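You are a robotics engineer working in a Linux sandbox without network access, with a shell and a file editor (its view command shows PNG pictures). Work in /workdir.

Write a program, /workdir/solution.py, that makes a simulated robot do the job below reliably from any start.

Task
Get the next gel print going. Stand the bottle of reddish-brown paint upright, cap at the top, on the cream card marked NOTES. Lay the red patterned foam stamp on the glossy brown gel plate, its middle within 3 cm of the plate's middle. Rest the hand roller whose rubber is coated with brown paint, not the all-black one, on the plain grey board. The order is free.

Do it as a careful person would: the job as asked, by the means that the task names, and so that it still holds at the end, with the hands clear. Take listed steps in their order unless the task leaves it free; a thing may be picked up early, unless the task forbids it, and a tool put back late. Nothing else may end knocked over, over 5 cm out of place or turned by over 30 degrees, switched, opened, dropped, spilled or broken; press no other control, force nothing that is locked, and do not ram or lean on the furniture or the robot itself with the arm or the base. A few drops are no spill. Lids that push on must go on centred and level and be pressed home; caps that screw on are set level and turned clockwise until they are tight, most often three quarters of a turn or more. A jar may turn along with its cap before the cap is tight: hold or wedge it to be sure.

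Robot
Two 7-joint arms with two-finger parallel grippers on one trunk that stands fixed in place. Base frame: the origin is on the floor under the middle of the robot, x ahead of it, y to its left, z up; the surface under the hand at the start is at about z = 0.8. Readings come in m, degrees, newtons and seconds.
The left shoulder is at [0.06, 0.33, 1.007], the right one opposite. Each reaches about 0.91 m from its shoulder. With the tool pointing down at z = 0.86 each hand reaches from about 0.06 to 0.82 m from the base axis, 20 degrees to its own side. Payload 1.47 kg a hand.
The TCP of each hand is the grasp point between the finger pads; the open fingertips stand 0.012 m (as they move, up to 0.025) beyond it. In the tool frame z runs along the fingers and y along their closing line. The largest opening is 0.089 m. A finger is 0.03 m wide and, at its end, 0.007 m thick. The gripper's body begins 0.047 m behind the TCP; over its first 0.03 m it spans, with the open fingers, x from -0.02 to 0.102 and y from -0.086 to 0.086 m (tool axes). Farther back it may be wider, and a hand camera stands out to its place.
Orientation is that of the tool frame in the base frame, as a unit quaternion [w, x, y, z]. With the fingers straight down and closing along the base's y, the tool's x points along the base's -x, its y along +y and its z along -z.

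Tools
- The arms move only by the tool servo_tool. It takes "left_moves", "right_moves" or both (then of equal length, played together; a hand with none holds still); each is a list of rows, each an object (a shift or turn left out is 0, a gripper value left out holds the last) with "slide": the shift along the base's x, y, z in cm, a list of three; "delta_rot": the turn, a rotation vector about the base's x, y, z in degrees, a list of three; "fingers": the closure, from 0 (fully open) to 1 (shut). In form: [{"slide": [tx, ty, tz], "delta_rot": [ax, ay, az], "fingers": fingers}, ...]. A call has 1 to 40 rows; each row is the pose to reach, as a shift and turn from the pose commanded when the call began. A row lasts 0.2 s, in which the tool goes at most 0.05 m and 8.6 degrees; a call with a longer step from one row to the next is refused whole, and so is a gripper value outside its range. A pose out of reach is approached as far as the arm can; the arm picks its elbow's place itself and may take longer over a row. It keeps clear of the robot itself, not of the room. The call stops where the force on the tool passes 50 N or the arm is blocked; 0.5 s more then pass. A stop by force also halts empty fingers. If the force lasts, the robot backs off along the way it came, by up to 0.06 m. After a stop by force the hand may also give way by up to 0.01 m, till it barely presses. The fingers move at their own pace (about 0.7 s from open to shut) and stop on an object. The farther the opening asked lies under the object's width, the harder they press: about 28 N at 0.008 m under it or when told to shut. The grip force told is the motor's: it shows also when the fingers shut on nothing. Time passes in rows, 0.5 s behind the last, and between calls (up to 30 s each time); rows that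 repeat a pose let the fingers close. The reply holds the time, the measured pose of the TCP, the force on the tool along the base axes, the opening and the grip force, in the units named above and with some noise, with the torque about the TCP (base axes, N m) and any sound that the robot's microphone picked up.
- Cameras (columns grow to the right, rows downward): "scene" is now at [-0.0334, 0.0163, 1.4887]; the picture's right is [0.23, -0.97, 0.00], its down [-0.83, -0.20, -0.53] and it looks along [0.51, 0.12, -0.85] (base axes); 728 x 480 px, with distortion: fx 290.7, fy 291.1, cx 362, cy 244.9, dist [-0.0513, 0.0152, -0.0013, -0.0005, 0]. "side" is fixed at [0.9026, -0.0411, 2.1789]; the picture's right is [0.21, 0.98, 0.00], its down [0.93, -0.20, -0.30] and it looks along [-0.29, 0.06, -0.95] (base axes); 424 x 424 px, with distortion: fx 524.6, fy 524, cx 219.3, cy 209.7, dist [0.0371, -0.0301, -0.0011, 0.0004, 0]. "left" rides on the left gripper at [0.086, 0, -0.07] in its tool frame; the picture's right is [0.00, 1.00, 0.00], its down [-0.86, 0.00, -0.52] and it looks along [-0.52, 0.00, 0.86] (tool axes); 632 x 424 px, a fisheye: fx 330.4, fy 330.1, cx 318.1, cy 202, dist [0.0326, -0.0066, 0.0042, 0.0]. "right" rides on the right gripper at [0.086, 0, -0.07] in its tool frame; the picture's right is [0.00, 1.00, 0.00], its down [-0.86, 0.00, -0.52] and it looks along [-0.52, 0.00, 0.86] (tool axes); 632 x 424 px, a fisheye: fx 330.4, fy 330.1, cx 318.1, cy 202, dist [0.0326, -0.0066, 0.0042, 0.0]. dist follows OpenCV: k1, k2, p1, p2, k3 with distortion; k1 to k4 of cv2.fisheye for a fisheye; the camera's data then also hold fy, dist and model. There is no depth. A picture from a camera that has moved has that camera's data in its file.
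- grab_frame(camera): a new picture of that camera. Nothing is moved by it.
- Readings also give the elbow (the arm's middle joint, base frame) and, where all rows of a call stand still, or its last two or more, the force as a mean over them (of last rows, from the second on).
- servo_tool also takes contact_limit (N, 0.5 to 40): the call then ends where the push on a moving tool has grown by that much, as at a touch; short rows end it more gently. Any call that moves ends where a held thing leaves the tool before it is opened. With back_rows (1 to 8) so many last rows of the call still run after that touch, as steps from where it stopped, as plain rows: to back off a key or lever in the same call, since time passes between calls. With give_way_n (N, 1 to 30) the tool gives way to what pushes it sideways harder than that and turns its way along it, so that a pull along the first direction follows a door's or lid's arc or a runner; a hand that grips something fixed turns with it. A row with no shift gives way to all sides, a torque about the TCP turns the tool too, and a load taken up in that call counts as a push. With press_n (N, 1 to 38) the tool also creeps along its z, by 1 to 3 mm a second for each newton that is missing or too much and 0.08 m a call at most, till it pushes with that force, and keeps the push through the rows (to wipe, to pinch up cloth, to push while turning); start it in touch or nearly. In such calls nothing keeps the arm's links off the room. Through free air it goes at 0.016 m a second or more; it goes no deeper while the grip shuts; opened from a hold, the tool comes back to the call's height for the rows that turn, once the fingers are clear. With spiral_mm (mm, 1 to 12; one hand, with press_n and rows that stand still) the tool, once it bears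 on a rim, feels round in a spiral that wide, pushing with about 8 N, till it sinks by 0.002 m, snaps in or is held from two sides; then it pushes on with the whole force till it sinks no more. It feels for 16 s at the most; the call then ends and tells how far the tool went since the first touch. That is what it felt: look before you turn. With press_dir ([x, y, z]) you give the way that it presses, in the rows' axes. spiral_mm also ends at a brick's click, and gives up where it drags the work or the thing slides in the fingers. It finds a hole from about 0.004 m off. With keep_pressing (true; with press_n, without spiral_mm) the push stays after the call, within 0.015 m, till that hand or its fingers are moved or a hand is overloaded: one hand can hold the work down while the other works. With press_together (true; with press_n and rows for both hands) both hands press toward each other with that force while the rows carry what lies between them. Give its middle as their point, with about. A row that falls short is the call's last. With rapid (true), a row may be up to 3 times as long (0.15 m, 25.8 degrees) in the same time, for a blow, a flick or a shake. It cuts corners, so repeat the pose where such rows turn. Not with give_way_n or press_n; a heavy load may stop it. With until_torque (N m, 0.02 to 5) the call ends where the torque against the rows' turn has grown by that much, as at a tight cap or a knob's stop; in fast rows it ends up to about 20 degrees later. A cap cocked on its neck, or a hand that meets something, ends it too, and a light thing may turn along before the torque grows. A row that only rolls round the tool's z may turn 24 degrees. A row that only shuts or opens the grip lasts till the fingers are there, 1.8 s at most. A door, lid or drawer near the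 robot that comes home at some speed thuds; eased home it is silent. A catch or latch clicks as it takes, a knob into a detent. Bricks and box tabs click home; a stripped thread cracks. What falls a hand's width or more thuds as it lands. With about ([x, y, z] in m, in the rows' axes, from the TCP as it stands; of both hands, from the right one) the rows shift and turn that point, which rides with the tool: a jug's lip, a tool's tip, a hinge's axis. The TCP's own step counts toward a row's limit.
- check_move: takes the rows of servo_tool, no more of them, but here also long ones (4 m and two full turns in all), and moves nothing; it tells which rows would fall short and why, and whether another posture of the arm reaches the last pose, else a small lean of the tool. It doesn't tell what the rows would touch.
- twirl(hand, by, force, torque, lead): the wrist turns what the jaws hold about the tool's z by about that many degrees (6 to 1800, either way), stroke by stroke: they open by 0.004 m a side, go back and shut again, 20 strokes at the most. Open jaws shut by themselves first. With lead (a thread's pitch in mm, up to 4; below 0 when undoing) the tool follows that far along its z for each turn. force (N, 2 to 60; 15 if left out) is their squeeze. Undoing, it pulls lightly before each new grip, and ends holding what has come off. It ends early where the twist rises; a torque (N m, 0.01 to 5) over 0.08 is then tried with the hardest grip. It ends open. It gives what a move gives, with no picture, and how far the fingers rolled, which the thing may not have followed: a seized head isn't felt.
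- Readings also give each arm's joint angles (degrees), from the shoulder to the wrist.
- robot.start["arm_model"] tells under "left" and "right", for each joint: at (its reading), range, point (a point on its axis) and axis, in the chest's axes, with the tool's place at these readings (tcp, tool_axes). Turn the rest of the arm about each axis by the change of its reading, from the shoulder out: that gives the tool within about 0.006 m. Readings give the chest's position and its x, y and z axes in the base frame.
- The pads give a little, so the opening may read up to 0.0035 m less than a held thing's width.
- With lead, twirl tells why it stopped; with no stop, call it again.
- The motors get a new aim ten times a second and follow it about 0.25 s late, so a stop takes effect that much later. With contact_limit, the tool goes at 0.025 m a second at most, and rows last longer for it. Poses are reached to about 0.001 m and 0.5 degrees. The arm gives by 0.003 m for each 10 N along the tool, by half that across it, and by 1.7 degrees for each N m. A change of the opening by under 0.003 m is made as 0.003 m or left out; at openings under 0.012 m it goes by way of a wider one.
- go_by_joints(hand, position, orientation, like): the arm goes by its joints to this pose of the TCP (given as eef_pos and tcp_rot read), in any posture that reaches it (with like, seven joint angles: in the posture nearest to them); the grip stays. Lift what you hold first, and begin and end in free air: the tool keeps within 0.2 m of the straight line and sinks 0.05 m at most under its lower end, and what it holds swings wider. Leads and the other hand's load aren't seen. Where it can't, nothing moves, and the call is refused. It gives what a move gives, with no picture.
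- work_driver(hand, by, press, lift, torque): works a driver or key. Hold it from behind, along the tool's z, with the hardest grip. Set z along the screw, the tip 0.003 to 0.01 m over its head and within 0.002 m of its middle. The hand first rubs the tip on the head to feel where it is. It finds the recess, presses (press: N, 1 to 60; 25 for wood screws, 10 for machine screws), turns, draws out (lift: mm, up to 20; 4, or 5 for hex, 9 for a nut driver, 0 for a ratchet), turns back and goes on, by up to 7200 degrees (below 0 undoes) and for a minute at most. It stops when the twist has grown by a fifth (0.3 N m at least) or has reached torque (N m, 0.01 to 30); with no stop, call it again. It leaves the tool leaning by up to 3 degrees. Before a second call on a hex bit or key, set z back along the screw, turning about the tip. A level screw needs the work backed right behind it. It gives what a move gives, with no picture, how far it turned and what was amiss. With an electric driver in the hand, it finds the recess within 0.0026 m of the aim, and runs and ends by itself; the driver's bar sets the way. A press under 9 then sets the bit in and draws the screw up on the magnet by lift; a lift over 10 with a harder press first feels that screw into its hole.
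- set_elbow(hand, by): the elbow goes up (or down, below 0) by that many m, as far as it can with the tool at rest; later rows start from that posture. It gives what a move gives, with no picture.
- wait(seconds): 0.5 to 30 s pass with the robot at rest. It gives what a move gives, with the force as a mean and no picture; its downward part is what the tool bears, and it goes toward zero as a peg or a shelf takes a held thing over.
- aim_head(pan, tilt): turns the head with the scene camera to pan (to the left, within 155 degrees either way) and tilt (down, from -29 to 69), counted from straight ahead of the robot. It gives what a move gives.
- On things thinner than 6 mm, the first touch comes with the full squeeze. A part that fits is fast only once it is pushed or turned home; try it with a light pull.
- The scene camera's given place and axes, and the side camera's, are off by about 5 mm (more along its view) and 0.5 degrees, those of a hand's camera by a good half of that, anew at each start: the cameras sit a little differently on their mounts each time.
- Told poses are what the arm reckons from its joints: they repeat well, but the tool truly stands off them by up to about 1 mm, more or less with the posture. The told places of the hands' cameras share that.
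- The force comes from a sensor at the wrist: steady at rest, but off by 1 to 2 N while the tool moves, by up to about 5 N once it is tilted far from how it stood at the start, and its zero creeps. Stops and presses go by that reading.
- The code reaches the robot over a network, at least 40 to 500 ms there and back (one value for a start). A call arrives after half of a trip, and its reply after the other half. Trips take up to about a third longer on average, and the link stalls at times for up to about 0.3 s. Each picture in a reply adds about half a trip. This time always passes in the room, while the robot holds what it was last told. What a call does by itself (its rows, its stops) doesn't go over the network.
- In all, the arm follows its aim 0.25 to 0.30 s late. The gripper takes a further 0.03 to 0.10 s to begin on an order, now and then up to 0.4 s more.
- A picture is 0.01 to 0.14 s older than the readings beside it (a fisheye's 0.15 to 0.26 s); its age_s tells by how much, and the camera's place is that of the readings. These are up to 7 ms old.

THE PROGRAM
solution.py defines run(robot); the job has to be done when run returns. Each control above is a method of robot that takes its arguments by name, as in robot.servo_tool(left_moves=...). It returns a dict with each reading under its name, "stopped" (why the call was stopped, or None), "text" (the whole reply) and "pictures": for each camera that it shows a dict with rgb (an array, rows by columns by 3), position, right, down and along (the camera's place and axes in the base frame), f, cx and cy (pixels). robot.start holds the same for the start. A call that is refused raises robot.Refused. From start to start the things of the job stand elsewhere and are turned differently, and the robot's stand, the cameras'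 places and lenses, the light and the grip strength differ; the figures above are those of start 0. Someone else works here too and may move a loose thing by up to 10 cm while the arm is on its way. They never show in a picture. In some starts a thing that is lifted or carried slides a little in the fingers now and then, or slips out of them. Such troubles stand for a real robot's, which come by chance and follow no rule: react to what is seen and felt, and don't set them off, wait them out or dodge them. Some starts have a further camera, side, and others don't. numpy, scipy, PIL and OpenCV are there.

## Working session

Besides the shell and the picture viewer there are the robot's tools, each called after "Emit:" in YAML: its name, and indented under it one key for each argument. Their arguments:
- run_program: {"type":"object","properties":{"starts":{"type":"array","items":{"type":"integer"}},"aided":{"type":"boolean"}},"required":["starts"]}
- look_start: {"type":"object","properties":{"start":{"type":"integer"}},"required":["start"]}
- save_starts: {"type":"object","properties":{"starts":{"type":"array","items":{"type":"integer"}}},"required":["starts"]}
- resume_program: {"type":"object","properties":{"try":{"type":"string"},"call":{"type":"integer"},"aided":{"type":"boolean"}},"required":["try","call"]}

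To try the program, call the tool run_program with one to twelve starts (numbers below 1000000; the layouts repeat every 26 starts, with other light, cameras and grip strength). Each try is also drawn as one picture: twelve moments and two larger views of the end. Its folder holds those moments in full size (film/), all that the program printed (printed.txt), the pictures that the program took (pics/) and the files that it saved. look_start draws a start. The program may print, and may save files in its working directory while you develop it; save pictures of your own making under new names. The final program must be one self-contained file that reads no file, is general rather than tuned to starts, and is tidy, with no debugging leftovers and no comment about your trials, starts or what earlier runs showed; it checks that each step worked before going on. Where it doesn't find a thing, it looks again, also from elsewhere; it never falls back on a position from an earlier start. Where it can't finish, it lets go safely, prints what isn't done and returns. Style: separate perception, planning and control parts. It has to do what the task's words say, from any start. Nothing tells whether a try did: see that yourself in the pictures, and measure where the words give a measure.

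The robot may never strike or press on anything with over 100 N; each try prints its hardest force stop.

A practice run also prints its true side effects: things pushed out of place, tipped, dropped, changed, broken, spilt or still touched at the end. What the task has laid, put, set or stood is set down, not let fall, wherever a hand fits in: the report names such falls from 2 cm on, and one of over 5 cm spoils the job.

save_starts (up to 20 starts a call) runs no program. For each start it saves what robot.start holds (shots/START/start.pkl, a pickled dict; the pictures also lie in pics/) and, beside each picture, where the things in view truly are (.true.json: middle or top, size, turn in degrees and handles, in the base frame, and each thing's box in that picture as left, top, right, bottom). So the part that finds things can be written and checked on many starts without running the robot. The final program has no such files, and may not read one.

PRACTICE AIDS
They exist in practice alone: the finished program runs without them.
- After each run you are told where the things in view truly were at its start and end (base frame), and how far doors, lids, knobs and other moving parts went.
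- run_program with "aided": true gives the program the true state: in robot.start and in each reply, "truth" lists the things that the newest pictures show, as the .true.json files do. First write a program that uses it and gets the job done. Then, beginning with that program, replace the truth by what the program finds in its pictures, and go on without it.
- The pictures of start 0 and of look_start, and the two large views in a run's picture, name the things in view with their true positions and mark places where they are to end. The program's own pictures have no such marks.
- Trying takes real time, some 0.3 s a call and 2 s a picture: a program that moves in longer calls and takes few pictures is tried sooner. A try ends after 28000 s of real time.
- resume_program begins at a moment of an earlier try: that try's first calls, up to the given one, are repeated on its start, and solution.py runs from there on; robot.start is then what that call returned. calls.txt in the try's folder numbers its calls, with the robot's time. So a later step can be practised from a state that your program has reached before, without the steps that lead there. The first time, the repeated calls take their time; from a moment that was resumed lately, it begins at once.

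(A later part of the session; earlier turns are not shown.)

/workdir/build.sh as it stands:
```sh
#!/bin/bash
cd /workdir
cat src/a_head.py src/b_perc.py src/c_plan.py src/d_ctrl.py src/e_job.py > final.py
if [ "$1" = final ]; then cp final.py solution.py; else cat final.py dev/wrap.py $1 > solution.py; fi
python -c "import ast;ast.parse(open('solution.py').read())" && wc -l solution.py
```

Emit:
run_program:
  starts: [101,102,103,104,105,106,107,108,109,110,111,112]
  aided: false

```text
start 101: the program ran to its end; ended at 254 s after 123 calls; force stops 0; side effects: none; picture: runs/021_start101/film.png
truly, at the start (base frame, m): burnt sienna paint bottle middle [0.602, -0.06, 0.829], turned -90.0 degrees; chipboard journal card middle [0.778, 0.158, 0.801], turned -82.0 degrees; damask foam stamp middle [0.405, 0.371, 0.804], turned -128.0 degrees; gel plate face top [0.53, 0.15, 0.809], turned -90.0 degrees; sienna brayer middle [0.37, -0.05, 0.813], turned -90.0 degrees; greyboard cover middle [0.401, -0.286, 0.801], turned 106.0 degrees; sienna brayer roller middle [0.45, -0.05, 0.816], turned to -2.6 degrees (shut 0.0, open 360.0); burnt sienna paint bottle lid middle [0.53, -0.06, 0.829], turned to 0.0 degrees (shut 0.0, open 150.0); gel printing plate middle [0.53, 0.15, 0.804], turned -90.0 degrees; bottom tea-dyed page middle [0.76, -0.285, 0.8], its own corners [[0.617, -0.182, 0.8], [0.624, -0.398, 0.801], [0.903, -0.388, 0.8], [0.896, -0.172, 0.8]], 100% lying open; middle tea-dyed page middle [0.763, -0.289, 0.801], its own corners [[0.624, -0.18, 0.8], [0.623, -0.396, 0.801], [0.901, -0.398, 0.8], [0.903, -0.182, 0.801]], 100% lying open; top tea-dyed page middle [0.766, -0.293, 0.801], its own corners [[0.632, -0.178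, 0.801], [0.621, -0.394, 0.801], [0.9, -0.408, 0.801], [0.911, -0.193, 0.801]], 100% lying open
truly, at the end (base frame, m): burnt sienna paint bottle middle [0.78, 0.158, 0.87], turned 45.0 degrees; chipboard journal card middle [0.778, 0.158, 0.801], turned -82.0 degrees; damask foam stamp middle [0.531, 0.151, 0.813], turned 180.0 degrees; gel plate face top [0.53, 0.15, 0.809], turned -90.0 degrees; sienna brayer middle [0.393, -0.289, 0.816], turned -74.0 degrees; greyboard cover middle [0.401, -0.286, 0.801], turned 106.0 degrees
truly, parts that move: sienna brayer roller turns from 0 (shut) to 360 (open) degrees: -2.6 at the start, -4.4 to -2.6 on the way, -4.4 at the end; burnt sienna paint bottle lid turns from 0 (shut) to 150 (open) degrees: 0 at the start, 0 to 0 on the way, -0 at the end; spare black brayer roller turns from 0 (shut) to 360 (open) degrees: 0 at the start, 0 to 0 on the way, 0 at the end; lime green paint bottle lid turns from 0 (shut) to 150 (open) degrees: 0 at the start, 0 to 0 on the way, 0 at the end
Done: stamp, roller and bottle are in their places.

start 102: the program ran to its end; ended at 382 s after 167 calls; force stops 0; side effects: none; picture: runs/021_start102/film.png
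truly, at the start (base frame, m): burnt sienna paint bottle middle [0.552, -0.16, 0.829], turned -90.0 degrees; chipboard journal card middle [0.755, 0.096, 0.801], turned -22.0 degrees; damask foam stamp middle [0.449, 0.359, 0.804], turned 83.0 degrees; gel plate face top [0.48, 0.05, 0.809], turned -90.0 degrees; sienna brayer middle [0.372, -0.125, 0.813], turned 87.0 degrees; greyboard cover middle [0.392, -0.426, 0.801], turned -49.0 degrees; burnt sienna paint bottle lid middle [0.48, -0.16, 0.829], turned to 0.0 degrees (shut 0.0, open 150.0); sienna brayer roller middle [0.293, -0.12, 0.816], turned to -2.5 degrees (shut 0.0, open 360.0); gel printing plate middle [0.48, 0.05, 0.804], turned -90.0 degrees; bottom tea-dyed page middle [0.71, -0.385, 0.8], its own corners [[0.567, -0.282, 0.8], [0.574, -0.498, 0.801], [0.853, -0.488, 0.8], [0.846, -0.272, 0.8]], 100% lying open; middle tea-dyed page middle [0.713, -0.389, 0.801], its own corners [[0.574, -0.28, 0.8], [0.572, -0.496, 0.801], [0.851, -0.498, 0.8], [0.853, -0.282, 0.801]], 100% lying open; top tea-dyed page middle [0.716, -0.393, 0.801], its own corners [[0.582, -0.278, 0.801], [0.571, -0.494, 0.801], [0.85, -0.508, 0.801], [0.861, -0.293, 0.801]], 100% lying open
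truly, at the end (base frame, m): burnt sienna paint bottle middle [0.756, 0.095, 0.87], turned 25.0 degrees; chipboard journal card middle [0.755, 0.096, 0.801], turned -22.0 degrees; damask foam stamp middle [0.48, 0.049, 0.813], turned 0.0 degrees; gel plate face top [0.48, 0.05, 0.809], turned -90.0 degrees; sienna brayer middle [0.386, -0.431, 0.816], turned -49.0 degrees; greyboard cover middle [0.392, -0.426, 0.801], turned -49.0 degrees; sienna brayer roller middle [0.447, -0.379, 0.818], turned to -17.7 degrees (shut 0.0, open 360.0)
truly, parts that move: burnt sienna paint bottle lid turns from 0 (shut) to 150 (open) degrees: 0 at the start, 0 to 0 on the way, -0 at the end; sienna brayer roller turns from 0 (shut) to 360 (open) degrees: -2.5 at the start, -17.7 to -2.5 on the way, -17.7 at the end; spare black brayer roller turns from 0 (shut) to 360 (open) degrees: 0 at the start, 0 to 0 on the way, 0 at the end; lime green paint bottle lid turns from 0 (shut) to 150 (open) degrees: 0 at the start, 0 to 0 on the way, 0 at the end; pewter grey paint tube lid turns from 0 (shut) to 150 (open) degrees: -0 at the start, -0 to -0 on the way, -0 at the end
Setback with the bottle: the left arm was stopped in row 15 (left hand): the held thing left the tool; the commanded pose is now the measured one.
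Setback with the bottle: the left arm was stopped in row 10 (left hand): the held thing left the tool; the commanded pose is now the measured one.
Done: stamp, roller and bottle are in their places.

start 103: the program ran to its end; ended at 274 s after 123 calls; force stops 0; side effects: none; picture: runs/021_start103/film.png
truly, at the start (base frame, m): burnt sienna paint bottle middle [0.602, -0.11, 0.829], turned -90.0 degrees; chipboard journal card middle [0.758, 0.14, 0.801], turned -159.0 degrees; damask foam stamp middle [0.51, 0.336, 0.804], turned -43.0 degrees; gel plate face top [0.53, 0.1, 0.809], turned -90.0 degrees; sienna brayer middle [0.37, -0.1, 0.813], turned -90.0 degrees; greyboard cover middle [0.457, -0.367, 0.801], turned -9.0 degrees; sienna brayer roller middle [0.45, -0.1, 0.816], turned to -2.6 degrees (shut 0.0, open 360.0); burnt sienna paint bottle lid middle [0.53, -0.11, 0.829], turned to 0.0 degrees (shut 0.0, open 150.0); gel printing plate middle [0.53, 0.1, 0.804], turned -90.0 degrees; bottom tea-dyed page middle [0.76, -0.335, 0.8], its own corners [[0.617, -0.232, 0.8], [0.624, -0.448, 0.801], [0.903, -0.438, 0.8], [0.896, -0.222, 0.8]], 100% lying open; middle tea-dyed page middle [0.763, -0.339, 0.801], its own corners [[0.624, -0.23, 0.8], [0.622, -0.446, 0.801], [0.901, -0.448, 0.8], [0.903, -0.232, 0.801]], 100% lying open; top tea-dyed page middle [0.766, -0.343, 0.801], its own corners [[0.632, -0.228, 0.801], [0.621, -0.444, 0.801], [0.9, -0.458, 0.801], [0.911, -0.243, 0.801]], 100% lying open
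truly, at the end (base frame, m): burnt sienna paint bottle middle [0.758, 0.139, 0.87], turned 30.0 degrees; chipboard journal card middle [0.758, 0.14, 0.801], turned -159.0 degrees; damask foam stamp middle [0.529, 0.099, 0.813], turned 0.0 degrees; gel plate face top [0.53, 0.1, 0.809], turned -90.0 degrees; sienna brayer middle [0.458, -0.359, 0.816], turned 172.0 degrees; greyboard cover middle [0.457, -0.367, 0.801], turned -9.0 degrees; sienna brayer roller middle [0.447, -0.438, 0.818], turned to -4.3 degrees (shut 0.0, open 360.0)
truly, parts that move: sienna brayer roller turns from 0 (shut) to 360 (open) degrees: -2.6 at the start, -4.4 to -2.6 on the way, -4.3 at the end; burnt sienna paint bottle lid turns from 0 (shut) to 150 (open) degrees: 0 at the start, 0 to 0 on the way, -0 at the end; spare black brayer roller turns from 0 (shut) to 360 (open) degrees: 0 at the start, 0 to 0 on the way, 0 at the end; lime green paint bottle lid turns from 0 (shut) to 150 (open) degrees: 0 at the start, 0 to 0 on the way, 0 at the end
Done: stamp, roller and bottle are in their places.

start 104: the program ran to its end; ended at 328 s after 145 calls; force stops 0; side effects: none; picture: runs/021_start104/film.png
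truly, at the start (base frame, m): burnt sienna paint bottle middle [0.552, -0.06, 0.829], turned -90.0 degrees; chipboard journal card middle [0.776, 0.104, 0.801], turned 148.0 degrees; damask foam stamp middle [0.431, 0.454, 0.804], turned 95.0 degrees; gel plate face top [0.48, 0.15, 0.809], turned -90.0 degrees; sienna brayer middle [0.32, -0.05, 0.813], turned -90.0 degrees; greyboard cover middle [0.411, -0.247, 0.801], turned 13.0 degrees; burnt sienna paint bottle lid middle [0.48, -0.06, 0.829], turned to 0.0 degrees (shut 0.0, open 150.0); sienna brayer roller middle [0.4, -0.05, 0.816], turned to -2.6 degrees (shut 0.0, open 360.0); gel printing plate middle [0.48, 0.15, 0.804], turned -90.0 degrees; bottom tea-dyed page middle [0.71, -0.285, 0.8], its own corners [[0.567, -0.182, 0.8], [0.574, -0.398, 0.801], [0.853, -0.388, 0.8], [0.846, -0.172, 0.8]], 100% lying open; middle tea-dyed page middle [0.713, -0.289, 0.801], its own corners [[0.574, -0.18, 0.8], [0.573, -0.396, 0.801], [0.851, -0.398, 0.8], [0.853, -0.182, 0.801]], 100% lying open; top tea-dyed page middle [0.716, -0.293, 0.801], its own corners [[0.582, -0.178, 0.801], [0.571, -0.394, 0.801], [0.85, -0.408, 0.801], [0.861, -0.193, 0.801]], 100% lying open
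truly, at the end (base frame, m): burnt sienna paint bottle middle [0.777, 0.104, 0.87], turned 34.0 degrees; chipboard journal card middle [0.776, 0.104, 0.801], turned 148.0 degrees; damask foam stamp middle [0.481, 0.149, 0.813], turned 0.0 degrees; gel plate face top [0.48, 0.15, 0.809], turned -90.0 degrees; sienna brayer middle [0.41, -0.242, 0.816], turned -166.0 degrees; greyboard cover middle [0.411, -0.247, 0.801], turned 13.0 degrees; sienna brayer roller middle [0.43, -0.32, 0.818], turned to -5.6 degrees (shut 0.0, open 360.0)
truly, parts that move: burnt sienna paint bottle lid turns from 0 (shut) to 150 (open) degrees: 0 at the start, 0 to 0 on the way, -0 at the end; sienna brayer roller turns from 0 (shut) to 360 (open) degrees: -2.6 at the start, -5.6 to -2.6 on the way, -5.6 at the end; spare black brayer roller turns from 0 (shut) to 360 (open) degrees: 0 at the start, 0 to 0 on the way, 0 at the end; pewter grey paint tube lid turns from 0 (shut) to 150 (open) degrees: -0 at the start, -0 to -0 on the way, -0 at the end; lime green paint bottle lid turns from 0 (shut) to 150 (open) degrees: 0 at the start, 0 to 0 on the way, 0 at the end; turquoise paint tube lid turns from 0 (shut) to 150 (open) degrees: -0 at the start, -0 to -0 on the way, -0 at the end
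Setback with the bottle: the left arm was stopped in row 17 (left hand): the held thing left the tool; the commanded pose is now the measured one.
Done: stamp, roller and bottle are in their places.

start 105: the program ran to its end; ended at 364 s after 166 calls; force stops 0; side effects: none; picture: runs/021_start105/film.png
truly, at the start (base frame, m): burnt sienna paint bottle middle [0.602, -0.11, 0.829], turned -90.0 degrees; chipboard journal card middle [0.802, 0.107, 0.801], turned -28.0 degrees; damask foam stamp middle [0.399, 0.396, 0.804], turned 106.0 degrees; gel plate face top [0.53, 0.1, 0.809], turned -90.0 degrees; sienna brayer middle [0.37, -0.1, 0.813], turned -90.0 degrees; greyboard cover middle [0.415, -0.286, 0.801], turned -62.0 degrees; sienna brayer roller middle [0.45, -0.1, 0.816], turned to -2.6 degrees (shut 0.0, open 360.0); burnt sienna paint bottle lid middle [0.53, -0.11, 0.829], turned to 0.0 degrees (shut 0.0, open 150.0); gel printing plate middle [0.53, 0.1, 0.804], turned -90.0 degrees
truly, at the end (base frame, m): burnt sienna paint bottle middle [0.804, 0.107, 0.87], turned 45.0 degrees; chipboard journal card middle [0.802, 0.107, 0.801], turned -28.0 degrees; damask foam stamp middle [0.53, 0.1, 0.813], turned 0.0 degrees; gel plate face top [0.53, 0.1, 0.809], turned -90.0 degrees; sienna brayer middle [0.41, -0.289, 0.816], turned -61.0 degrees; greyboard cover middle [0.415, -0.286, 0.801], turned -62.0 degrees
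truly, parts that move: sienna brayer roller turns from 0 (shut) to 360 (open) degrees: -2.6 at the start, -5.4 to -2.6 on the way, -5.4 at the end; burnt sienna paint bottle lid turns from 0 (shut) to 150 (open) degrees: 0 at the start, 0 to 0 on the way, -0 at the end; lime green paint bottle lid turns from 0 (shut) to 150 (open) degrees: 0 at the start, 0 to 0 on the way, 0 at the end; pewter grey paint tube lid turns from 0 (shut) to 150 (open) degrees: -0 at the start, -0 to -0 on the way, -0 at the end
Setback with the stamp: the first finger met something on its way down.
Setback with the stamp: the left arm was stopped in row 7 (left hand): the held thing left the tool; the commanded pose is now the measured one.
Done: stamp, roller and bottle are in their places.

start 106: the program ran to its end; ended at 548 s after 222 calls; force stops 0; side effects: none; picture: runs/021_start106/film.png
truly, at the start (base frame, m): burnt sienna paint bottle middle [0.602, -0.11, 0.829], turned -90.0 degrees; chipboard journal card middle [0.857, 0.066, 0.801], turned 58.0 degrees; damask foam stamp middle [0.433, 0.358, 0.804], turned -146.0 degrees; gel plate face top [0.53, 0.1, 0.809], turned -90.0 degrees; sienna brayer middle [0.388, -0.145, 0.813], turned -132.0 degrees; greyboard cover middle [0.456, -0.346, 0.801], turned -94.0 degrees; gel printing plate middle [0.53, 0.1, 0.804], turned -90.0 degrees; burnt sienna paint bottle lid middle [0.53, -0.11, 0.829], turned to 0.0 degrees (shut 0.0, open 150.0)
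truly, at the end (base frame, m): burnt sienna paint bottle middle [0.859, 0.065, 0.87], turned -84.0 degrees; chipboard journal card middle [0.857, 0.066, 0.801], turned 58.0 degrees; damask foam stamp middle [0.53, 0.101, 0.813], turned -180.0 degrees; gel plate face top [0.53, 0.1, 0.809], turned -90.0 degrees; sienna brayer middle [0.449, -0.346, 0.816], turned -94.0 degrees; greyboard cover middle [0.456, -0.346, 0.801], turned -94.0 degrees
truly, parts that move: burnt sienna paint bottle lid turns from 0 (shut) to 150 (open) degrees: 0 at the start, 0 to 0 on the way, -0 at the end; sienna brayer roller turns from 0 (shut) to 360 (open) degrees: -2.5 at the start, -7.2 to -2.2 on the way, -7.2 at the end; spare black brayer roller turns from 0 (shut) to 360 (open) degrees: 0 at the start, 0 to 0 on the way, 0 at the end; pewter grey paint tube lid turns from 0 (shut) to 150 (open) degrees: -0 at the start, -0 to -0 on the way, -0 at the end; lime green paint bottle lid turns from 0 (shut) to 150 (open) degrees: 0 at the start, 0 to 0 on the way, 0 at the end; turquoise paint tube lid turns from 0 (shut) to 150 (open) degrees: -0 at the start, -0 to -0 on the way, -0 at the end
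Setback with the stamp: the left arm was stopped in row 25 (left hand): the held thing left the tool; the commanded pose is now the measured one.
Setback with the bottle: the left arm was stopped in row 18 (left hand): the held thing left the tool; the commanded pose is now the measured one.
Setback with the bottle: the left arm was stopped in row 21 (left hand): the held thing left the tool; the commanded pose is now the measured one.
Done: stamp, roller and bottle are in their places.

start 107: the program ran to its end; ended at 256 s after 118 calls; force stops 1, the hardest at 50 N; side effects: none; picture: runs/021_start107/film.png
truly, at the start (base frame, m): burnt sienna paint bottle middle [0.552, -0.06, 0.829], turned -90.0 degrees; chipboard journal card middle [0.752, 0.133, 0.801], turned -108.0 degrees; damask foam stamp middle [0.328, 0.484, 0.804], turned 87.0 degrees; gel plate face top [0.48, 0.15, 0.809], turned -90.0 degrees; sienna brayer middle [0.369, -0.08, 0.813], turned -46.0 degrees; greyboard cover middle [0.406, -0.311, 0.801], turned -122.0 degrees; gel printing plate middle [0.48, 0.15, 0.804], turned -90.0 degrees; burnt sienna paint bottle lid middle [0.48, -0.06, 0.829], turned to 0.0 degrees (shut 0.0, open 150.0); sienna brayer roller middle [0.426, -0.024, 0.816], turned to -2.5 degrees (shut 0.0, open 360.0); small teal and brown print middle [0.793, 0.351, 0.8], its own corners [[0.71, 0.382, 0.8], [0.784, 0.263, 0.8], [0.876, 0.32, 0.801], [0.802, 0.439, 0.8]], 100% lying open
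truly, at the end (base frame, m): burnt sienna paint bottle middle [0.753, 0.132, 0.87], turned 30.0 degrees; chipboard journal card middle [0.752, 0.133, 0.801], turned -108.0 degrees; damask foam stamp middle [0.48, 0.15, 0.813], turned 0.0 degrees; gel plate face top [0.48, 0.15, 0.809], turned -90.0 degrees; sienna brayer middle [0.4, -0.307, 0.816], turned -121.0 degrees; greyboard cover middle [0.406, -0.311, 0.801], turned -122.0 degrees; sienna brayer roller middle [0.468, -0.349, 0.818], turned to -5.6 degrees (shut 0.0, open 360.0)
truly, parts that move: burnt sienna paint bottle lid turns from 0 (shut) to 150 (open) degrees: 0 at the start, 0 to 0 on the way, -0 at the end; sienna brayer roller turns from 0 (shut) to 360 (open) degrees: -2.5 at the start, -5.6 to 0 on the way, -5.6 at the end; spare black brayer roller turns from 0 (shut) to 360 (open) degrees: 0 at the start, 0 to 0 on the way, 0 at the end; lime green paint bottle lid turns from 0 (shut) to 150 (open) degrees: 0 at the start, 0 to 0 on the way, 0 at the end; pewter grey paint tube lid turns from 0 (shut) to 150 (open) degrees: -0 at the start, -0 to -0 on the way, -0 at the end
Done: stamp, roller and bottle are in their places.

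start 108: the program ran to its end; ended at 238 s after 114 calls; force stops 0; side effects: none; picture: runs/021_start108/film.png
truly, at the start (base frame, m): burnt sienna paint bottle middle [0.552, -0.06, 0.829], turned -90.0 degrees; chipboard journal card middle [0.794, 0.094, 0.801], turned 5.0 degrees; damask foam stamp middle [0.448, 0.378, 0.804], turned 80.0 degrees; gel plate face top [0.48, 0.15, 0.809], turned -90.0 degrees; sienna brayer middle [0.32, -0.05, 0.814], turned -90.0 degrees; greyboard cover middle [0.369, -0.184, 0.801], turned -16.0 degrees; gel printing plate middle [0.48, 0.15, 0.804], turned -90.0 degrees; sienna brayer roller middle [0.4, -0.05, 0.817], turned to -2.6 degrees (shut 0.0, open 360.0); burnt sienna paint bottle lid middle [0.48, -0.06, 0.829], turned to 0.0 degrees (shut 0.0, open 150.0); small teal and brown print middle [0.793, 0.351, 0.8], its own corners [[0.71, 0.382, 0.8], [0.784, 0.263, 0.8], [0.876, 0.32, 0.801], [0.802, 0.439, 0.8]], 100% lying open; pebble stencil middle [0.758, 0.462, 0.801], its own corners [[0.697, 0.669, 0.8], [0.551, 0.402, 0.802], [0.818, 0.255, 0.803], [0.964, 0.523, 0.8]], 100% lying open
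truly, at the end (base frame, m): burnt sienna paint bottle middle [0.794, 0.094, 0.87], turned 45.0 degrees; chipboard journal card middle [0.794, 0.094, 0.801], turned 5.0 degrees; damask foam stamp middle [0.48, 0.15, 0.813], turned 0.0 degrees; gel plate face top [0.48, 0.15, 0.809], turned -90.0 degrees; sienna brayer middle [0.371, -0.178, 0.816], turned 164.0 degrees; greyboard cover middle [0.369, -0.184, 0.801], turned -16.0 degrees
truly, parts that move: sienna brayer roller turns from 0 (shut) to 360 (open) degrees: -2.6 at the start, -5.3 to -2.5 on the way, -5.3 at the end; burnt sienna paint bottle lid turns from 0 (shut) to 150 (open) degrees: 0 at the start, 0 to 0 on the way, -0 at the end; pewter grey paint tube lid turns from 0 (shut) to 150 (open) degrees: -0 at the start, -0 to -0 on the way, -0 at the end; turquoise paint tube lid turns from 0 (shut) to 150 (open) degrees: -0 at the start, -0 to -0 on the way, -0 at the end; lime green paint bottle lid turns from 0 (shut) to 150 (open) degrees: 0 at the start, 0 to 0 on the way, 0 at the end; spare black brayer roller turns from 0 (shut) to 360 (open) degrees: 0 at the start, 0 to 0 on the way, 0 at the end
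Done: stamp, roller and bottle are in their places.

start 109: the program ran to its end; ended at 320 s after 122 calls; force stops 0; side effects: none; picture: runs/021_start109/film.png
truly, at the start (base frame, m): burnt sienna paint bottle middle [0.552, -0.06, 0.829], turned -90.0 degrees; chipboard journal card middle [0.764, 0.179, 0.801], turned -18.0 degrees; damask foam stamp middle [0.455, 0.558, 0.804], turned -50.0 degrees; gel plate face top [0.48, 0.15, 0.809], turned -90.0 degrees; sienna brayer middle [0.372, -0.056, 0.813], turned 72.0 degrees; greyboard cover middle [0.39, -0.236, 0.801], turned -158.0 degrees; burnt sienna paint bottle lid middle [0.48, -0.06, 0.829], turned to 0.0 degrees (shut 0.0, open 150.0); sienna brayer roller middle [0.296, -0.032, 0.816], turned to -2.5 degrees (shut 0.0, open 360.0); gel printing plate middle [0.48, 0.15, 0.804], turned -90.0 degrees
truly, at the end (base frame, m): burnt sienna paint bottle middle [0.764, 0.177, 0.87], turned 30.0 degrees; chipboard journal card middle [0.764, 0.179, 0.801], turned -18.0 degrees; damask foam stamp middle [0.478, 0.151, 0.813], turned -180.0 degrees; gel plate face top [0.48, 0.15, 0.809], turned -90.0 degrees; sienna brayer middle [0.391, -0.245, 0.816], turned 22.0 degrees; greyboard cover middle [0.39, -0.236, 0.801], turned -158.0 degrees
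truly, parts that move: burnt sienna paint bottle lid turns from 0 (shut) to 150 (open) degrees: 0 at the start, 0 to 0 on the way, -0 at the end; sienna brayer roller turns from 0 (shut) to 360 (open) degrees: -2.5 at the start, -5 to -2.5 on the way, -5 at the end; spare black brayer roller turns from 0 (shut) to 360 (open) degrees: 0 at the start, 0 to 0 on the way, 0 at the end; lime green paint bottle lid turns from 0 (shut) to 150 (open) degrees: 0 at the start, 0 to 0 on the way, 0 at the end; pewter grey paint tube lid turns from 0 (shut) to 150 (open) degrees: -0 at the start, -0 to -0 on the way, -0 at the end
Done: stamp, roller and bottle are in their places.

start 110: the program ran to its end; ended at 311 s after 126 calls; force stops 0; side effects: none; picture: runs/021_start110/film.png
truly, at the start (base frame, m): burnt sienna paint bottle middle [0.602, -0.06, 0.829], turned -90.0 degrees; chipboard journal card middle [0.756, -0.04, 0.801], turned -61.0 degrees; damask foam stamp middle [0.515, 0.51, 0.804], turned -29.0 degrees; gel plate face top [0.53, 0.15, 0.809], turned -90.0 degrees; sienna brayer middle [0.412, -0.088, 0.813], turned -19.0 degrees; greyboard cover middle [0.43, -0.333, 0.801], turned -118.0 degrees; gel printing plate middle [0.53, 0.15, 0.804], turned -90.0 degrees; sienna brayer roller middle [0.438, -0.013, 0.816], turned to -2.5 degrees (shut 0.0, open 360.0); burnt sienna paint bottle lid middle [0.53, -0.06, 0.829], turned to 0.0 degrees (shut 0.0, open 150.0)
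truly, at the end (base frame, m): burnt sienna paint bottle middle [0.756, -0.039, 0.87], turned 45.0 degrees; chipboard journal card middle [0.756, -0.04, 0.801], turned -61.0 degrees; damask foam stamp middle [0.53, 0.149, 0.813], turned 0.0 degrees; gel plate face top [0.53, 0.15, 0.809], turned -90.0 degrees; sienna brayer middle [0.424, -0.33, 0.816], turned -118.0 degrees; greyboard cover middle [0.43, -0.333, 0.801], turned -118.0 degrees
truly, parts that move: sienna brayer roller turns from 0 (shut) to 360 (open) degrees: -2.5 at the start, -5.5 to -2.4 on the way, -5.5 at the end; burnt sienna paint bottle lid turns from 0 (shut) to 150 (open) degrees: 0 at the start, 0 to 0 on the way, -0 at the end; spare black brayer roller turns from 0 (shut) to 360 (open) degrees: 0 at the start, 0 to 0 on the way, 0 at the end
Done: stamp, roller and bottle are in their places.

start 111: the program ran to its end; ended at 353 s after 170 calls; force stops 0; side effects: none; picture: runs/021_start111/film.png
truly, at the start (base frame, m): burnt sienna paint bottle middle [0.502, -0.11, 0.829], turned -90.0 degrees; chipboard journal card middle [0.667, 0.129, 0.801], turned -149.0 degrees; damask foam stamp middle [0.408, 0.465, 0.804], turned 101.0 degrees; gel plate face top [0.43, 0.1, 0.809], turned -90.0 degrees; sienna brayer middle [0.357, -0.266, 0.813], turned 33.0 degrees; greyboard cover middle [0.339, -0.476, 0.801], turned -2.0 degrees; burnt sienna paint bottle lid middle [0.43, -0.11, 0.829], turned to 0.0 degrees (shut 0.0, open 150.0); sienna brayer roller middle [0.313, -0.199, 0.816], turned to -2.5 degrees (shut 0.0, open 360.0); gel printing plate middle [0.43, 0.1, 0.804], turned -90.0 degrees; bottom tea-dyed page middle [0.66, -0.335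, 0.8], its own corners [[0.517, -0.232, 0.8], [0.524, -0.448, 0.801], [0.803, -0.438, 0.8], [0.796, -0.222, 0.8]], 100% lying open; middle tea-dyed page middle [0.663, -0.339, 0.801], its own corners [[0.524, -0.23, 0.8], [0.522, -0.446, 0.801], [0.801, -0.448, 0.8], [0.803, -0.232, 0.801]], 100% lying open; top tea-dyed page middle [0.666, -0.343, 0.801], its own corners [[0.532, -0.228, 0.801], [0.521, -0.444, 0.801], [0.8, -0.458, 0.801], [0.811, -0.243, 0.801]], 100% lying open; small teal and brown print middle [0.743, 0.301, 0.8], its own corners [[0.66, 0.332, 0.8], [0.734, 0.213, 0.8], [0.826, 0.27, 0.801], [0.752, 0.389, 0.8]], 100% lying open; spare black brayer middle [0.618, -0.54, 0.813], turned -87.0 degrees; pebble stencil middle [0.707, 0.412, 0.801], its own corners [[0.647, 0.619, 0.8], [0.501, 0.352, 0.802], [0.768, 0.205, 0.803], [0.914, 0.473, 0.8]], 100% lying open
truly, at the end (base frame, m): burnt sienna paint bottle middle [0.669, 0.121, 0.87], turned 18.0 degrees; chipboard journal card middle [0.667, 0.129, 0.801], turned -149.0 degrees; damask foam stamp middle [0.429, 0.101, 0.813], turned 0.0 degrees; gel plate face top [0.43, 0.1, 0.809], turned -90.0 degrees; sienna brayer middle [0.338, -0.485, 0.816], turned -2.0 degrees; greyboard cover middle [0.339, -0.476, 0.801], turned -2.0 degrees; sienna brayer roller middle [0.34, -0.406, 0.818], turned to -6.9 degrees (shut 0.0, open 360.0)
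truly, parts that move: burnt sienna paint bottle lid turns from 0 (shut) to 150 (open) degrees: 0 at the start, 0 to 0 on the way, -0 at the end; sienna brayer roller turns from 0 (shut) to 360 (open) degrees: -2.5 at the start, -6.9 to -2.5 on the way, -6.9 at the end; spare black brayer roller turns from 0 (shut) to 360 (open) degrees: 0 at the start, 0 to 0 on the way, 0 at the end; lime green paint bottle lid turns from 0 (shut) to 150 (open) degrees: 0 at the start, 0 to 0 on the way, 0 at the end
Setback with the stamp: the fingers closed on nothing.
Setback with the stamp: the left arm was stopped in row 35 (left hand): the held thing left the tool; the commanded pose is now the measured one.
Done: stamp, roller and bottle are in their places.

start 112: the program ran to its end; ended at 300 s after 144 calls; force stops 0; side effects: none; picture: runs/021_start112/film.png
truly, at the start (base frame, m): burnt sienna paint bottle middle [0.552, -0.06, 0.829], turned -90.0 degrees; chipboard journal card middle [0.777, 0.14, 0.801], turned -5.0 degrees; damask foam stamp middle [0.34, 0.345, 0.804], turned 126.0 degrees; gel plate face top [0.48, 0.15, 0.809], turned -90.0 degrees; sienna brayer middle [0.32, -0.05, 0.813], turned -90.0 degrees; greyboard cover middle [0.395, -0.343, 0.801], turned -105.0 degrees; gel printing plate middle [0.48, 0.15, 0.804], turned -90.0 degrees; sienna brayer roller middle [0.4, -0.05, 0.816], turned to -2.6 degrees (shut 0.0, open 360.0); burnt sienna paint bottle lid middle [0.48, -0.06, 0.829], turned to 0.0 degrees (shut 0.0, open 150.0)
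truly, at the end (base frame, m): burnt sienna paint bottle middle [0.784, 0.129, 0.87], turned 48.0 degrees; chipboard journal card middle [0.777, 0.14, 0.801], turned -5.0 degrees; damask foam stamp middle [0.48, 0.149, 0.813], turned -180.0 degrees; gel plate face top [0.48, 0.15, 0.809], turned -90.0 degrees; sienna brayer middle [0.388, -0.342, 0.816], turned -105.0 degrees; greyboard cover middle [0.395, -0.343, 0.801], turned -105.0 degrees; sienna brayer roller middle [0.465, -0.362, 0.818], turned to -8.9 degrees (shut 0.0, open 360.0)
truly, parts that move: sienna brayer roller turns from 0 (shut) to 360 (open) degrees: -2.6 at the start, -8.9 to -1.5 on the way, -8.9 at the end; burnt sienna paint bottle lid turns from 0 (shut) to 150 (open) degrees: 0 at the start, 0 to 0 on the way, -0 at the end; spare black brayer roller turns from 0 (shut) to 360 (open) degrees: 0 at the start, 0 to 0 on the way, 0 at the end; lime green paint bottle lid turns from 0 (shut) to 150 (open) degrees: 0 at the start, 0 to 0 on the way, 0 at the end; pewter grey paint tube lid turns from 0 (shut) to 150 (open) degrees: -0 at the start, -0 to -0 on the way, -0 at the end
Setback with the stamp: the fingers closed on nothing.
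Done: stamp, roller and bottle are in their places.
```

```bash
cd /workdir; ls runs/021_start107 runs/021_start107/film runs/021_start107/pics | head -80; grep -v "servo_tool$\|wait$\|grab_frame$" runs/021_start107/calls.txt; cat runs/021_start107/printed.txt
```

```text
runs/021_start107:
calls.txt
film
film.png
pics
printed.txt
solution.py

runs/021_start107/film:
00_0s.png
01_14s.png
02_30s.png
03_50s.png
04_71s.png
05_88s.png
06_105s.png
07_131s.png
08_156s.png
09_190s.png
10_217s.png
11_256s.png

runs/021_start107/pics:
000_left.json
000_left.png
000_right.json
000_right.png
000_scene.json
000_scene.png
000_side.json
000_side.png
007_scene.json
007_scene.png
011_left.json
011_left.png
015_left.json
015_left.png
017_left.json
017_left.png
021_left.json
021_left.png
026_left.json
026_left.png
047_left.json
047_left.png
050_left.json
050_left.png
054_left.json
054_left.png
059_right.json
059_right.png
063_right.json
063_right.png
065_right.json
065_right.png
069_right.json
069_right.png
084_right.json
084_right.png
088_right.json
088_right.png
091_right.json
091_right.png
096_left.json
096_left.png
100_left.json
100_left.png
107_left.json
107_left.png
112_left.json
112_left.png
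116_left.json
116_left.png
124_left.json
124_left.png
127_left.json
127_left.png
131_left.json
131_left.png
134_left.json
3 12.2 s aim_head
Done: stamp, roller and bottle are in their places.
```

View /workdir/runs/021_start107/film.png

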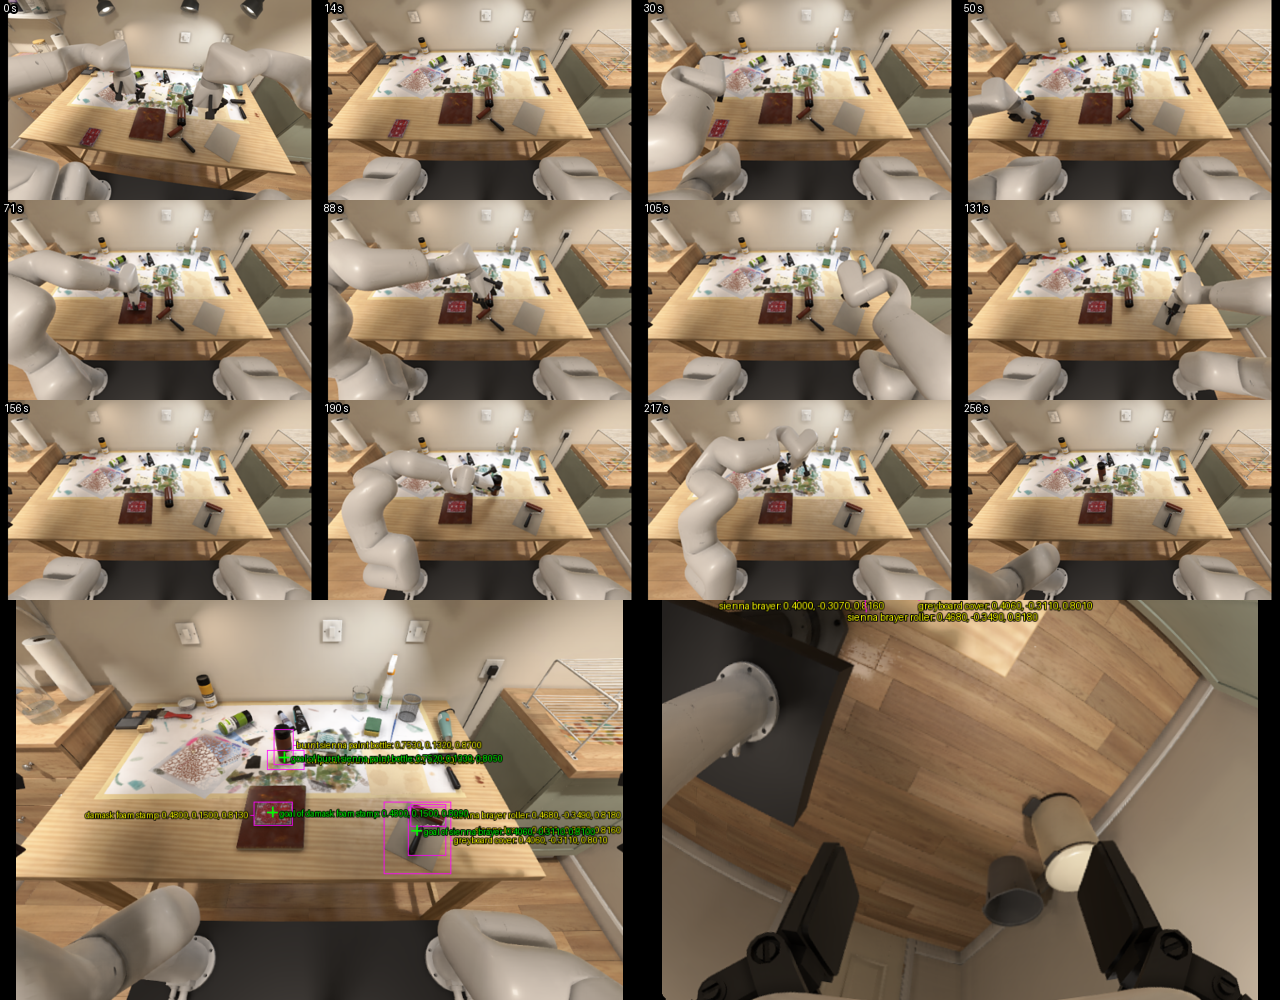

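```bash
cd /workdir; ./build.sh
```

```text
1363 solution.py
```

Emit:
run_program:
  starts: [107,112,111]
  aided: true

```text
start 107: the program ran to its end; ended at 320 s after 148 calls; force stops 0; side effects: none; picture: runs/022_start107/film.png
truly, at the start (base frame, m): burnt sienna paint bottle middle [0.552, -0.06, 0.829], turned -90.0 degrees; chipboard journal card middle [0.752, 0.133, 0.801], turned -108.0 degrees; damask foam stamp middle [0.328, 0.484, 0.804], turned 87.0 degrees; gel plate face top [0.48, 0.15, 0.809], turned -90.0 degrees; sienna brayer middle [0.369, -0.08, 0.813], turned -46.0 degrees; greyboard cover middle [0.406, -0.311, 0.801], turned -122.0 degrees; gel printing plate middle [0.48, 0.15, 0.804], turned -90.0 degrees; burnt sienna paint bottle lid middle [0.48, -0.06, 0.829], turned to 0.0 degrees (shut 0.0, open 150.0); sienna brayer roller middle [0.426, -0.024, 0.816], turned to -2.5 degrees (shut 0.0, open 360.0); small teal and brown print middle [0.793, 0.351, 0.8], its own corners [[0.71, 0.382, 0.8], [0.784, 0.263, 0.8], [0.876, 0.32, 0.801], [0.802, 0.439, 0.8]], 100% lying open
truly, at the end (base frame, m): burnt sienna paint bottle middle [0.75, 0.128, 0.87], turned 26.0 degrees; chipboard journal card middle [0.752, 0.133, 0.801], turned -108.0 degrees; damask foam stamp middle [0.48, 0.151, 0.813], turned 0.0 degrees; gel plate face top [0.48, 0.15, 0.809], turned -90.0 degrees; sienna brayer middle [0.4, -0.308, 0.816], turned -121.0 degrees; greyboard cover middle [0.406, -0.311, 0.801], turned -122.0 degrees
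truly, parts that move: burnt sienna paint bottle lid turns from 0 (shut) to 150 (open) degrees: 0 at the start, 0 to 0 on the way, -0 at the end; sienna brayer roller turns from 0 (shut) to 360 (open) degrees: -2.5 at the start, -3.9 to -1.8 on the way, -2.5 at the end; spare black brayer roller turns from 0 (shut) to 360 (open) degrees: 0 at the start, 0 to 0 on the way, 0 at the end; lime green paint bottle lid turns from 0 (shut) to 150 (open) degrees: 0 at the start, 0 to 0 on the way, 0 at the end; pewter grey paint tube lid turns from 0 (shut) to 150 (open) degrees: -0 at the start, -0 to -0 on the way, -0 at the end
Setback with the stamp: the left arm was stopped in row 33 (left hand): the held thing left the tool; the commanded pose is now the measured one.
Done: stamp, roller and bottle are in their places.

start 112: the program ran to its end; ended at 300 s after 142 calls; force stops 0; side effects: none; picture: runs/022_start112/film.png
truly, at the start (base frame, m): burnt sienna paint bottle middle [0.552, -0.06, 0.829], turned -90.0 degrees; chipboard journal card middle [0.777, 0.14, 0.801], turned -5.0 degrees; damask foam stamp middle [0.34, 0.345, 0.804], turned 126.0 degrees; gel plate face top [0.48, 0.15, 0.809], turned -90.0 degrees; sienna brayer middle [0.32, -0.05, 0.813], turned -90.0 degrees; greyboard cover middle [0.395, -0.343, 0.801], turned -105.0 degrees; gel printing plate middle [0.48, 0.15, 0.804], turned -90.0 degrees; sienna brayer roller middle [0.4, -0.05, 0.816], turned to -2.6 degrees (shut 0.0, open 360.0); burnt sienna paint bottle lid middle [0.48, -0.06, 0.829], turned to 0.0 degrees (shut 0.0, open 150.0)
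truly, at the end (base frame, m): burnt sienna paint bottle middle [0.78, 0.136, 0.87], turned 47.0 degrees; chipboard journal card middle [0.777, 0.14, 0.801], turned -5.0 degrees; damask foam stamp middle [0.471, 0.162, 0.813], turned -180.0 degrees; gel plate face top [0.48, 0.15, 0.809], turned -90.0 degrees; sienna brayer middle [0.388, -0.342, 0.816], turned -105.0 degrees; greyboard cover middle [0.395, -0.343, 0.801], turned -105.0 degrees; sienna brayer roller middle [0.465, -0.362, 0.818], turned to -5.0 degrees (shut 0.0, open 360.0)
truly, parts that move: sienna brayer roller turns from 0 (shut) to 360 (open) degrees: -2.6 at the start, -5 to -2.4 on the way, -5 at the end; burnt sienna paint bottle lid turns from 0 (shut) to 150 (open) degrees: 0 at the start, 0 to 0 on the way, -0 at the end; spare black brayer roller turns from 0 (shut) to 360 (open) degrees: 0 at the start, 0 to 0 on the way, 0 at the end; lime green paint bottle lid turns from 0 (shut) to 150 (open) degrees: 0 at the start, 0 to 0 on the way, 0 at the end; pewter grey paint tube lid turns from 0 (shut) to 150 (open) degrees: -0 at the start, -0 to -0 on the way, -0 at the end
Setback with the stamp: the left arm was stopped in row 13 (left hand): the held thing left the tool; the commanded pose is now the measured one.
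Setback with the stamp: the left arm was stopped in row 23 (left hand): the held thing left the tool; the commanded pose is now the measured one.
Done: stamp, roller and bottle are in their places.

start 111: the program ran to its end; ended at 359 s after 171 calls; force stops 0; side effects: none; picture: runs/022_start111/film.png
truly, at the start (base frame, m): burnt sienna paint bottle middle [0.502, -0.11, 0.829], turned -90.0 degrees; chipboard journal card middle [0.667, 0.129, 0.801], turned -149.0 degrees; damask foam stamp middle [0.408, 0.465, 0.804], turned 101.0 degrees; gel plate face top [0.43, 0.1, 0.809], turned -90.0 degrees; sienna brayer middle [0.357, -0.266, 0.813], turned 33.0 degrees; greyboard cover middle [0.339, -0.476, 0.801], turned -2.0 degrees; burnt sienna paint bottle lid middle [0.43, -0.11, 0.829], turned to 0.0 degrees (shut 0.0, open 150.0); sienna brayer roller middle [0.313, -0.199, 0.816], turned to -2.5 degrees (shut 0.0, open 360.0); gel printing plate middle [0.43, 0.1, 0.804], turned -90.0 degrees; bottom tea-dyed page middle [0.66, -0.335, 0.8], its own corners [[0.517, -0.232, 0.8], [0.524, -0.448, 0.801], [0.803, -0.438, 0.8], [0.796, -0.222, 0.8]], 100% lying open; middle tea-dyed page middle [0.663, -0.339, 0.801], its own corners [[0.524, -0.23, 0.8], [0.522, -0.446, 0.801], [0.801, -0.448, 0.8], [0.803, -0.232, 0.801]], 100% lying open; top tea-dyed page middle [0.666, -0.343, 0.801], its own corners [[0.532, -0.228, 0.801], [0.521, -0.444, 0.801], [0.8, -0.458, 0.801], [0.811, -0.243, 0.801]], 100% lying open; small teal and brown print middle [0.743, 0.301, 0.8], its own corners [[0.66, 0.332, 0.8], [0.734, 0.213, 0.8], [0.826, 0.27, 0.801], [0.752, 0.389, 0.8]], 100% lying open; spare black brayer middle [0.618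, -0.54, 0.813], turned -87.0 degrees; pebble stencil middle [0.707, 0.412, 0.801], its own corners [[0.647, 0.619, 0.8], [0.501, 0.352, 0.802], [0.768, 0.205, 0.803], [0.914, 0.473, 0.8]], 100% lying open
truly, at the end (base frame, m): burnt sienna paint bottle middle [0.667, 0.126, 0.87], turned 15.0 degrees; chipboard journal card middle [0.667, 0.129, 0.801], turned -149.0 degrees; damask foam stamp middle [0.429, 0.099, 0.813], turned 0.0 degrees; gel plate face top [0.43, 0.1, 0.809], turned -90.0 degrees; sienna brayer middle [0.339, -0.484, 0.816], turned -2.0 degrees; greyboard cover middle [0.339, -0.476, 0.801], turned -2.0 degrees; sienna brayer roller middle [0.342, -0.405, 0.818], turned to -1.9 degrees (shut 0.0, open 360.0)
truly, parts that move: burnt sienna paint bottle lid turns from 0 (shut) to 150 (open) degrees: 0 at the start, 0 to 0 on the way, -0 at the end; sienna brayer roller turns from 0 (shut) to 360 (open) degrees: -2.5 at the start, -2.9 to -1.9 on the way, -1.9 at the end; spare black brayer roller turns from 0 (shut) to 360 (open) degrees: 0 at the start, 0 to 0 on the way, 0 at the end; lime green paint bottle lid turns from 0 (shut) to 150 (open) degrees: 0 at the start, 0 to 0 on the way, 0 at the end
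Setback with the stamp: the left arm was stopped in row 21 (left hand): the held thing left the tool; the commanded pose is now the measured one.
Setback with the stamp: the fingers closed on nothing.
Done: stamp, roller and bottle are in their places.
```

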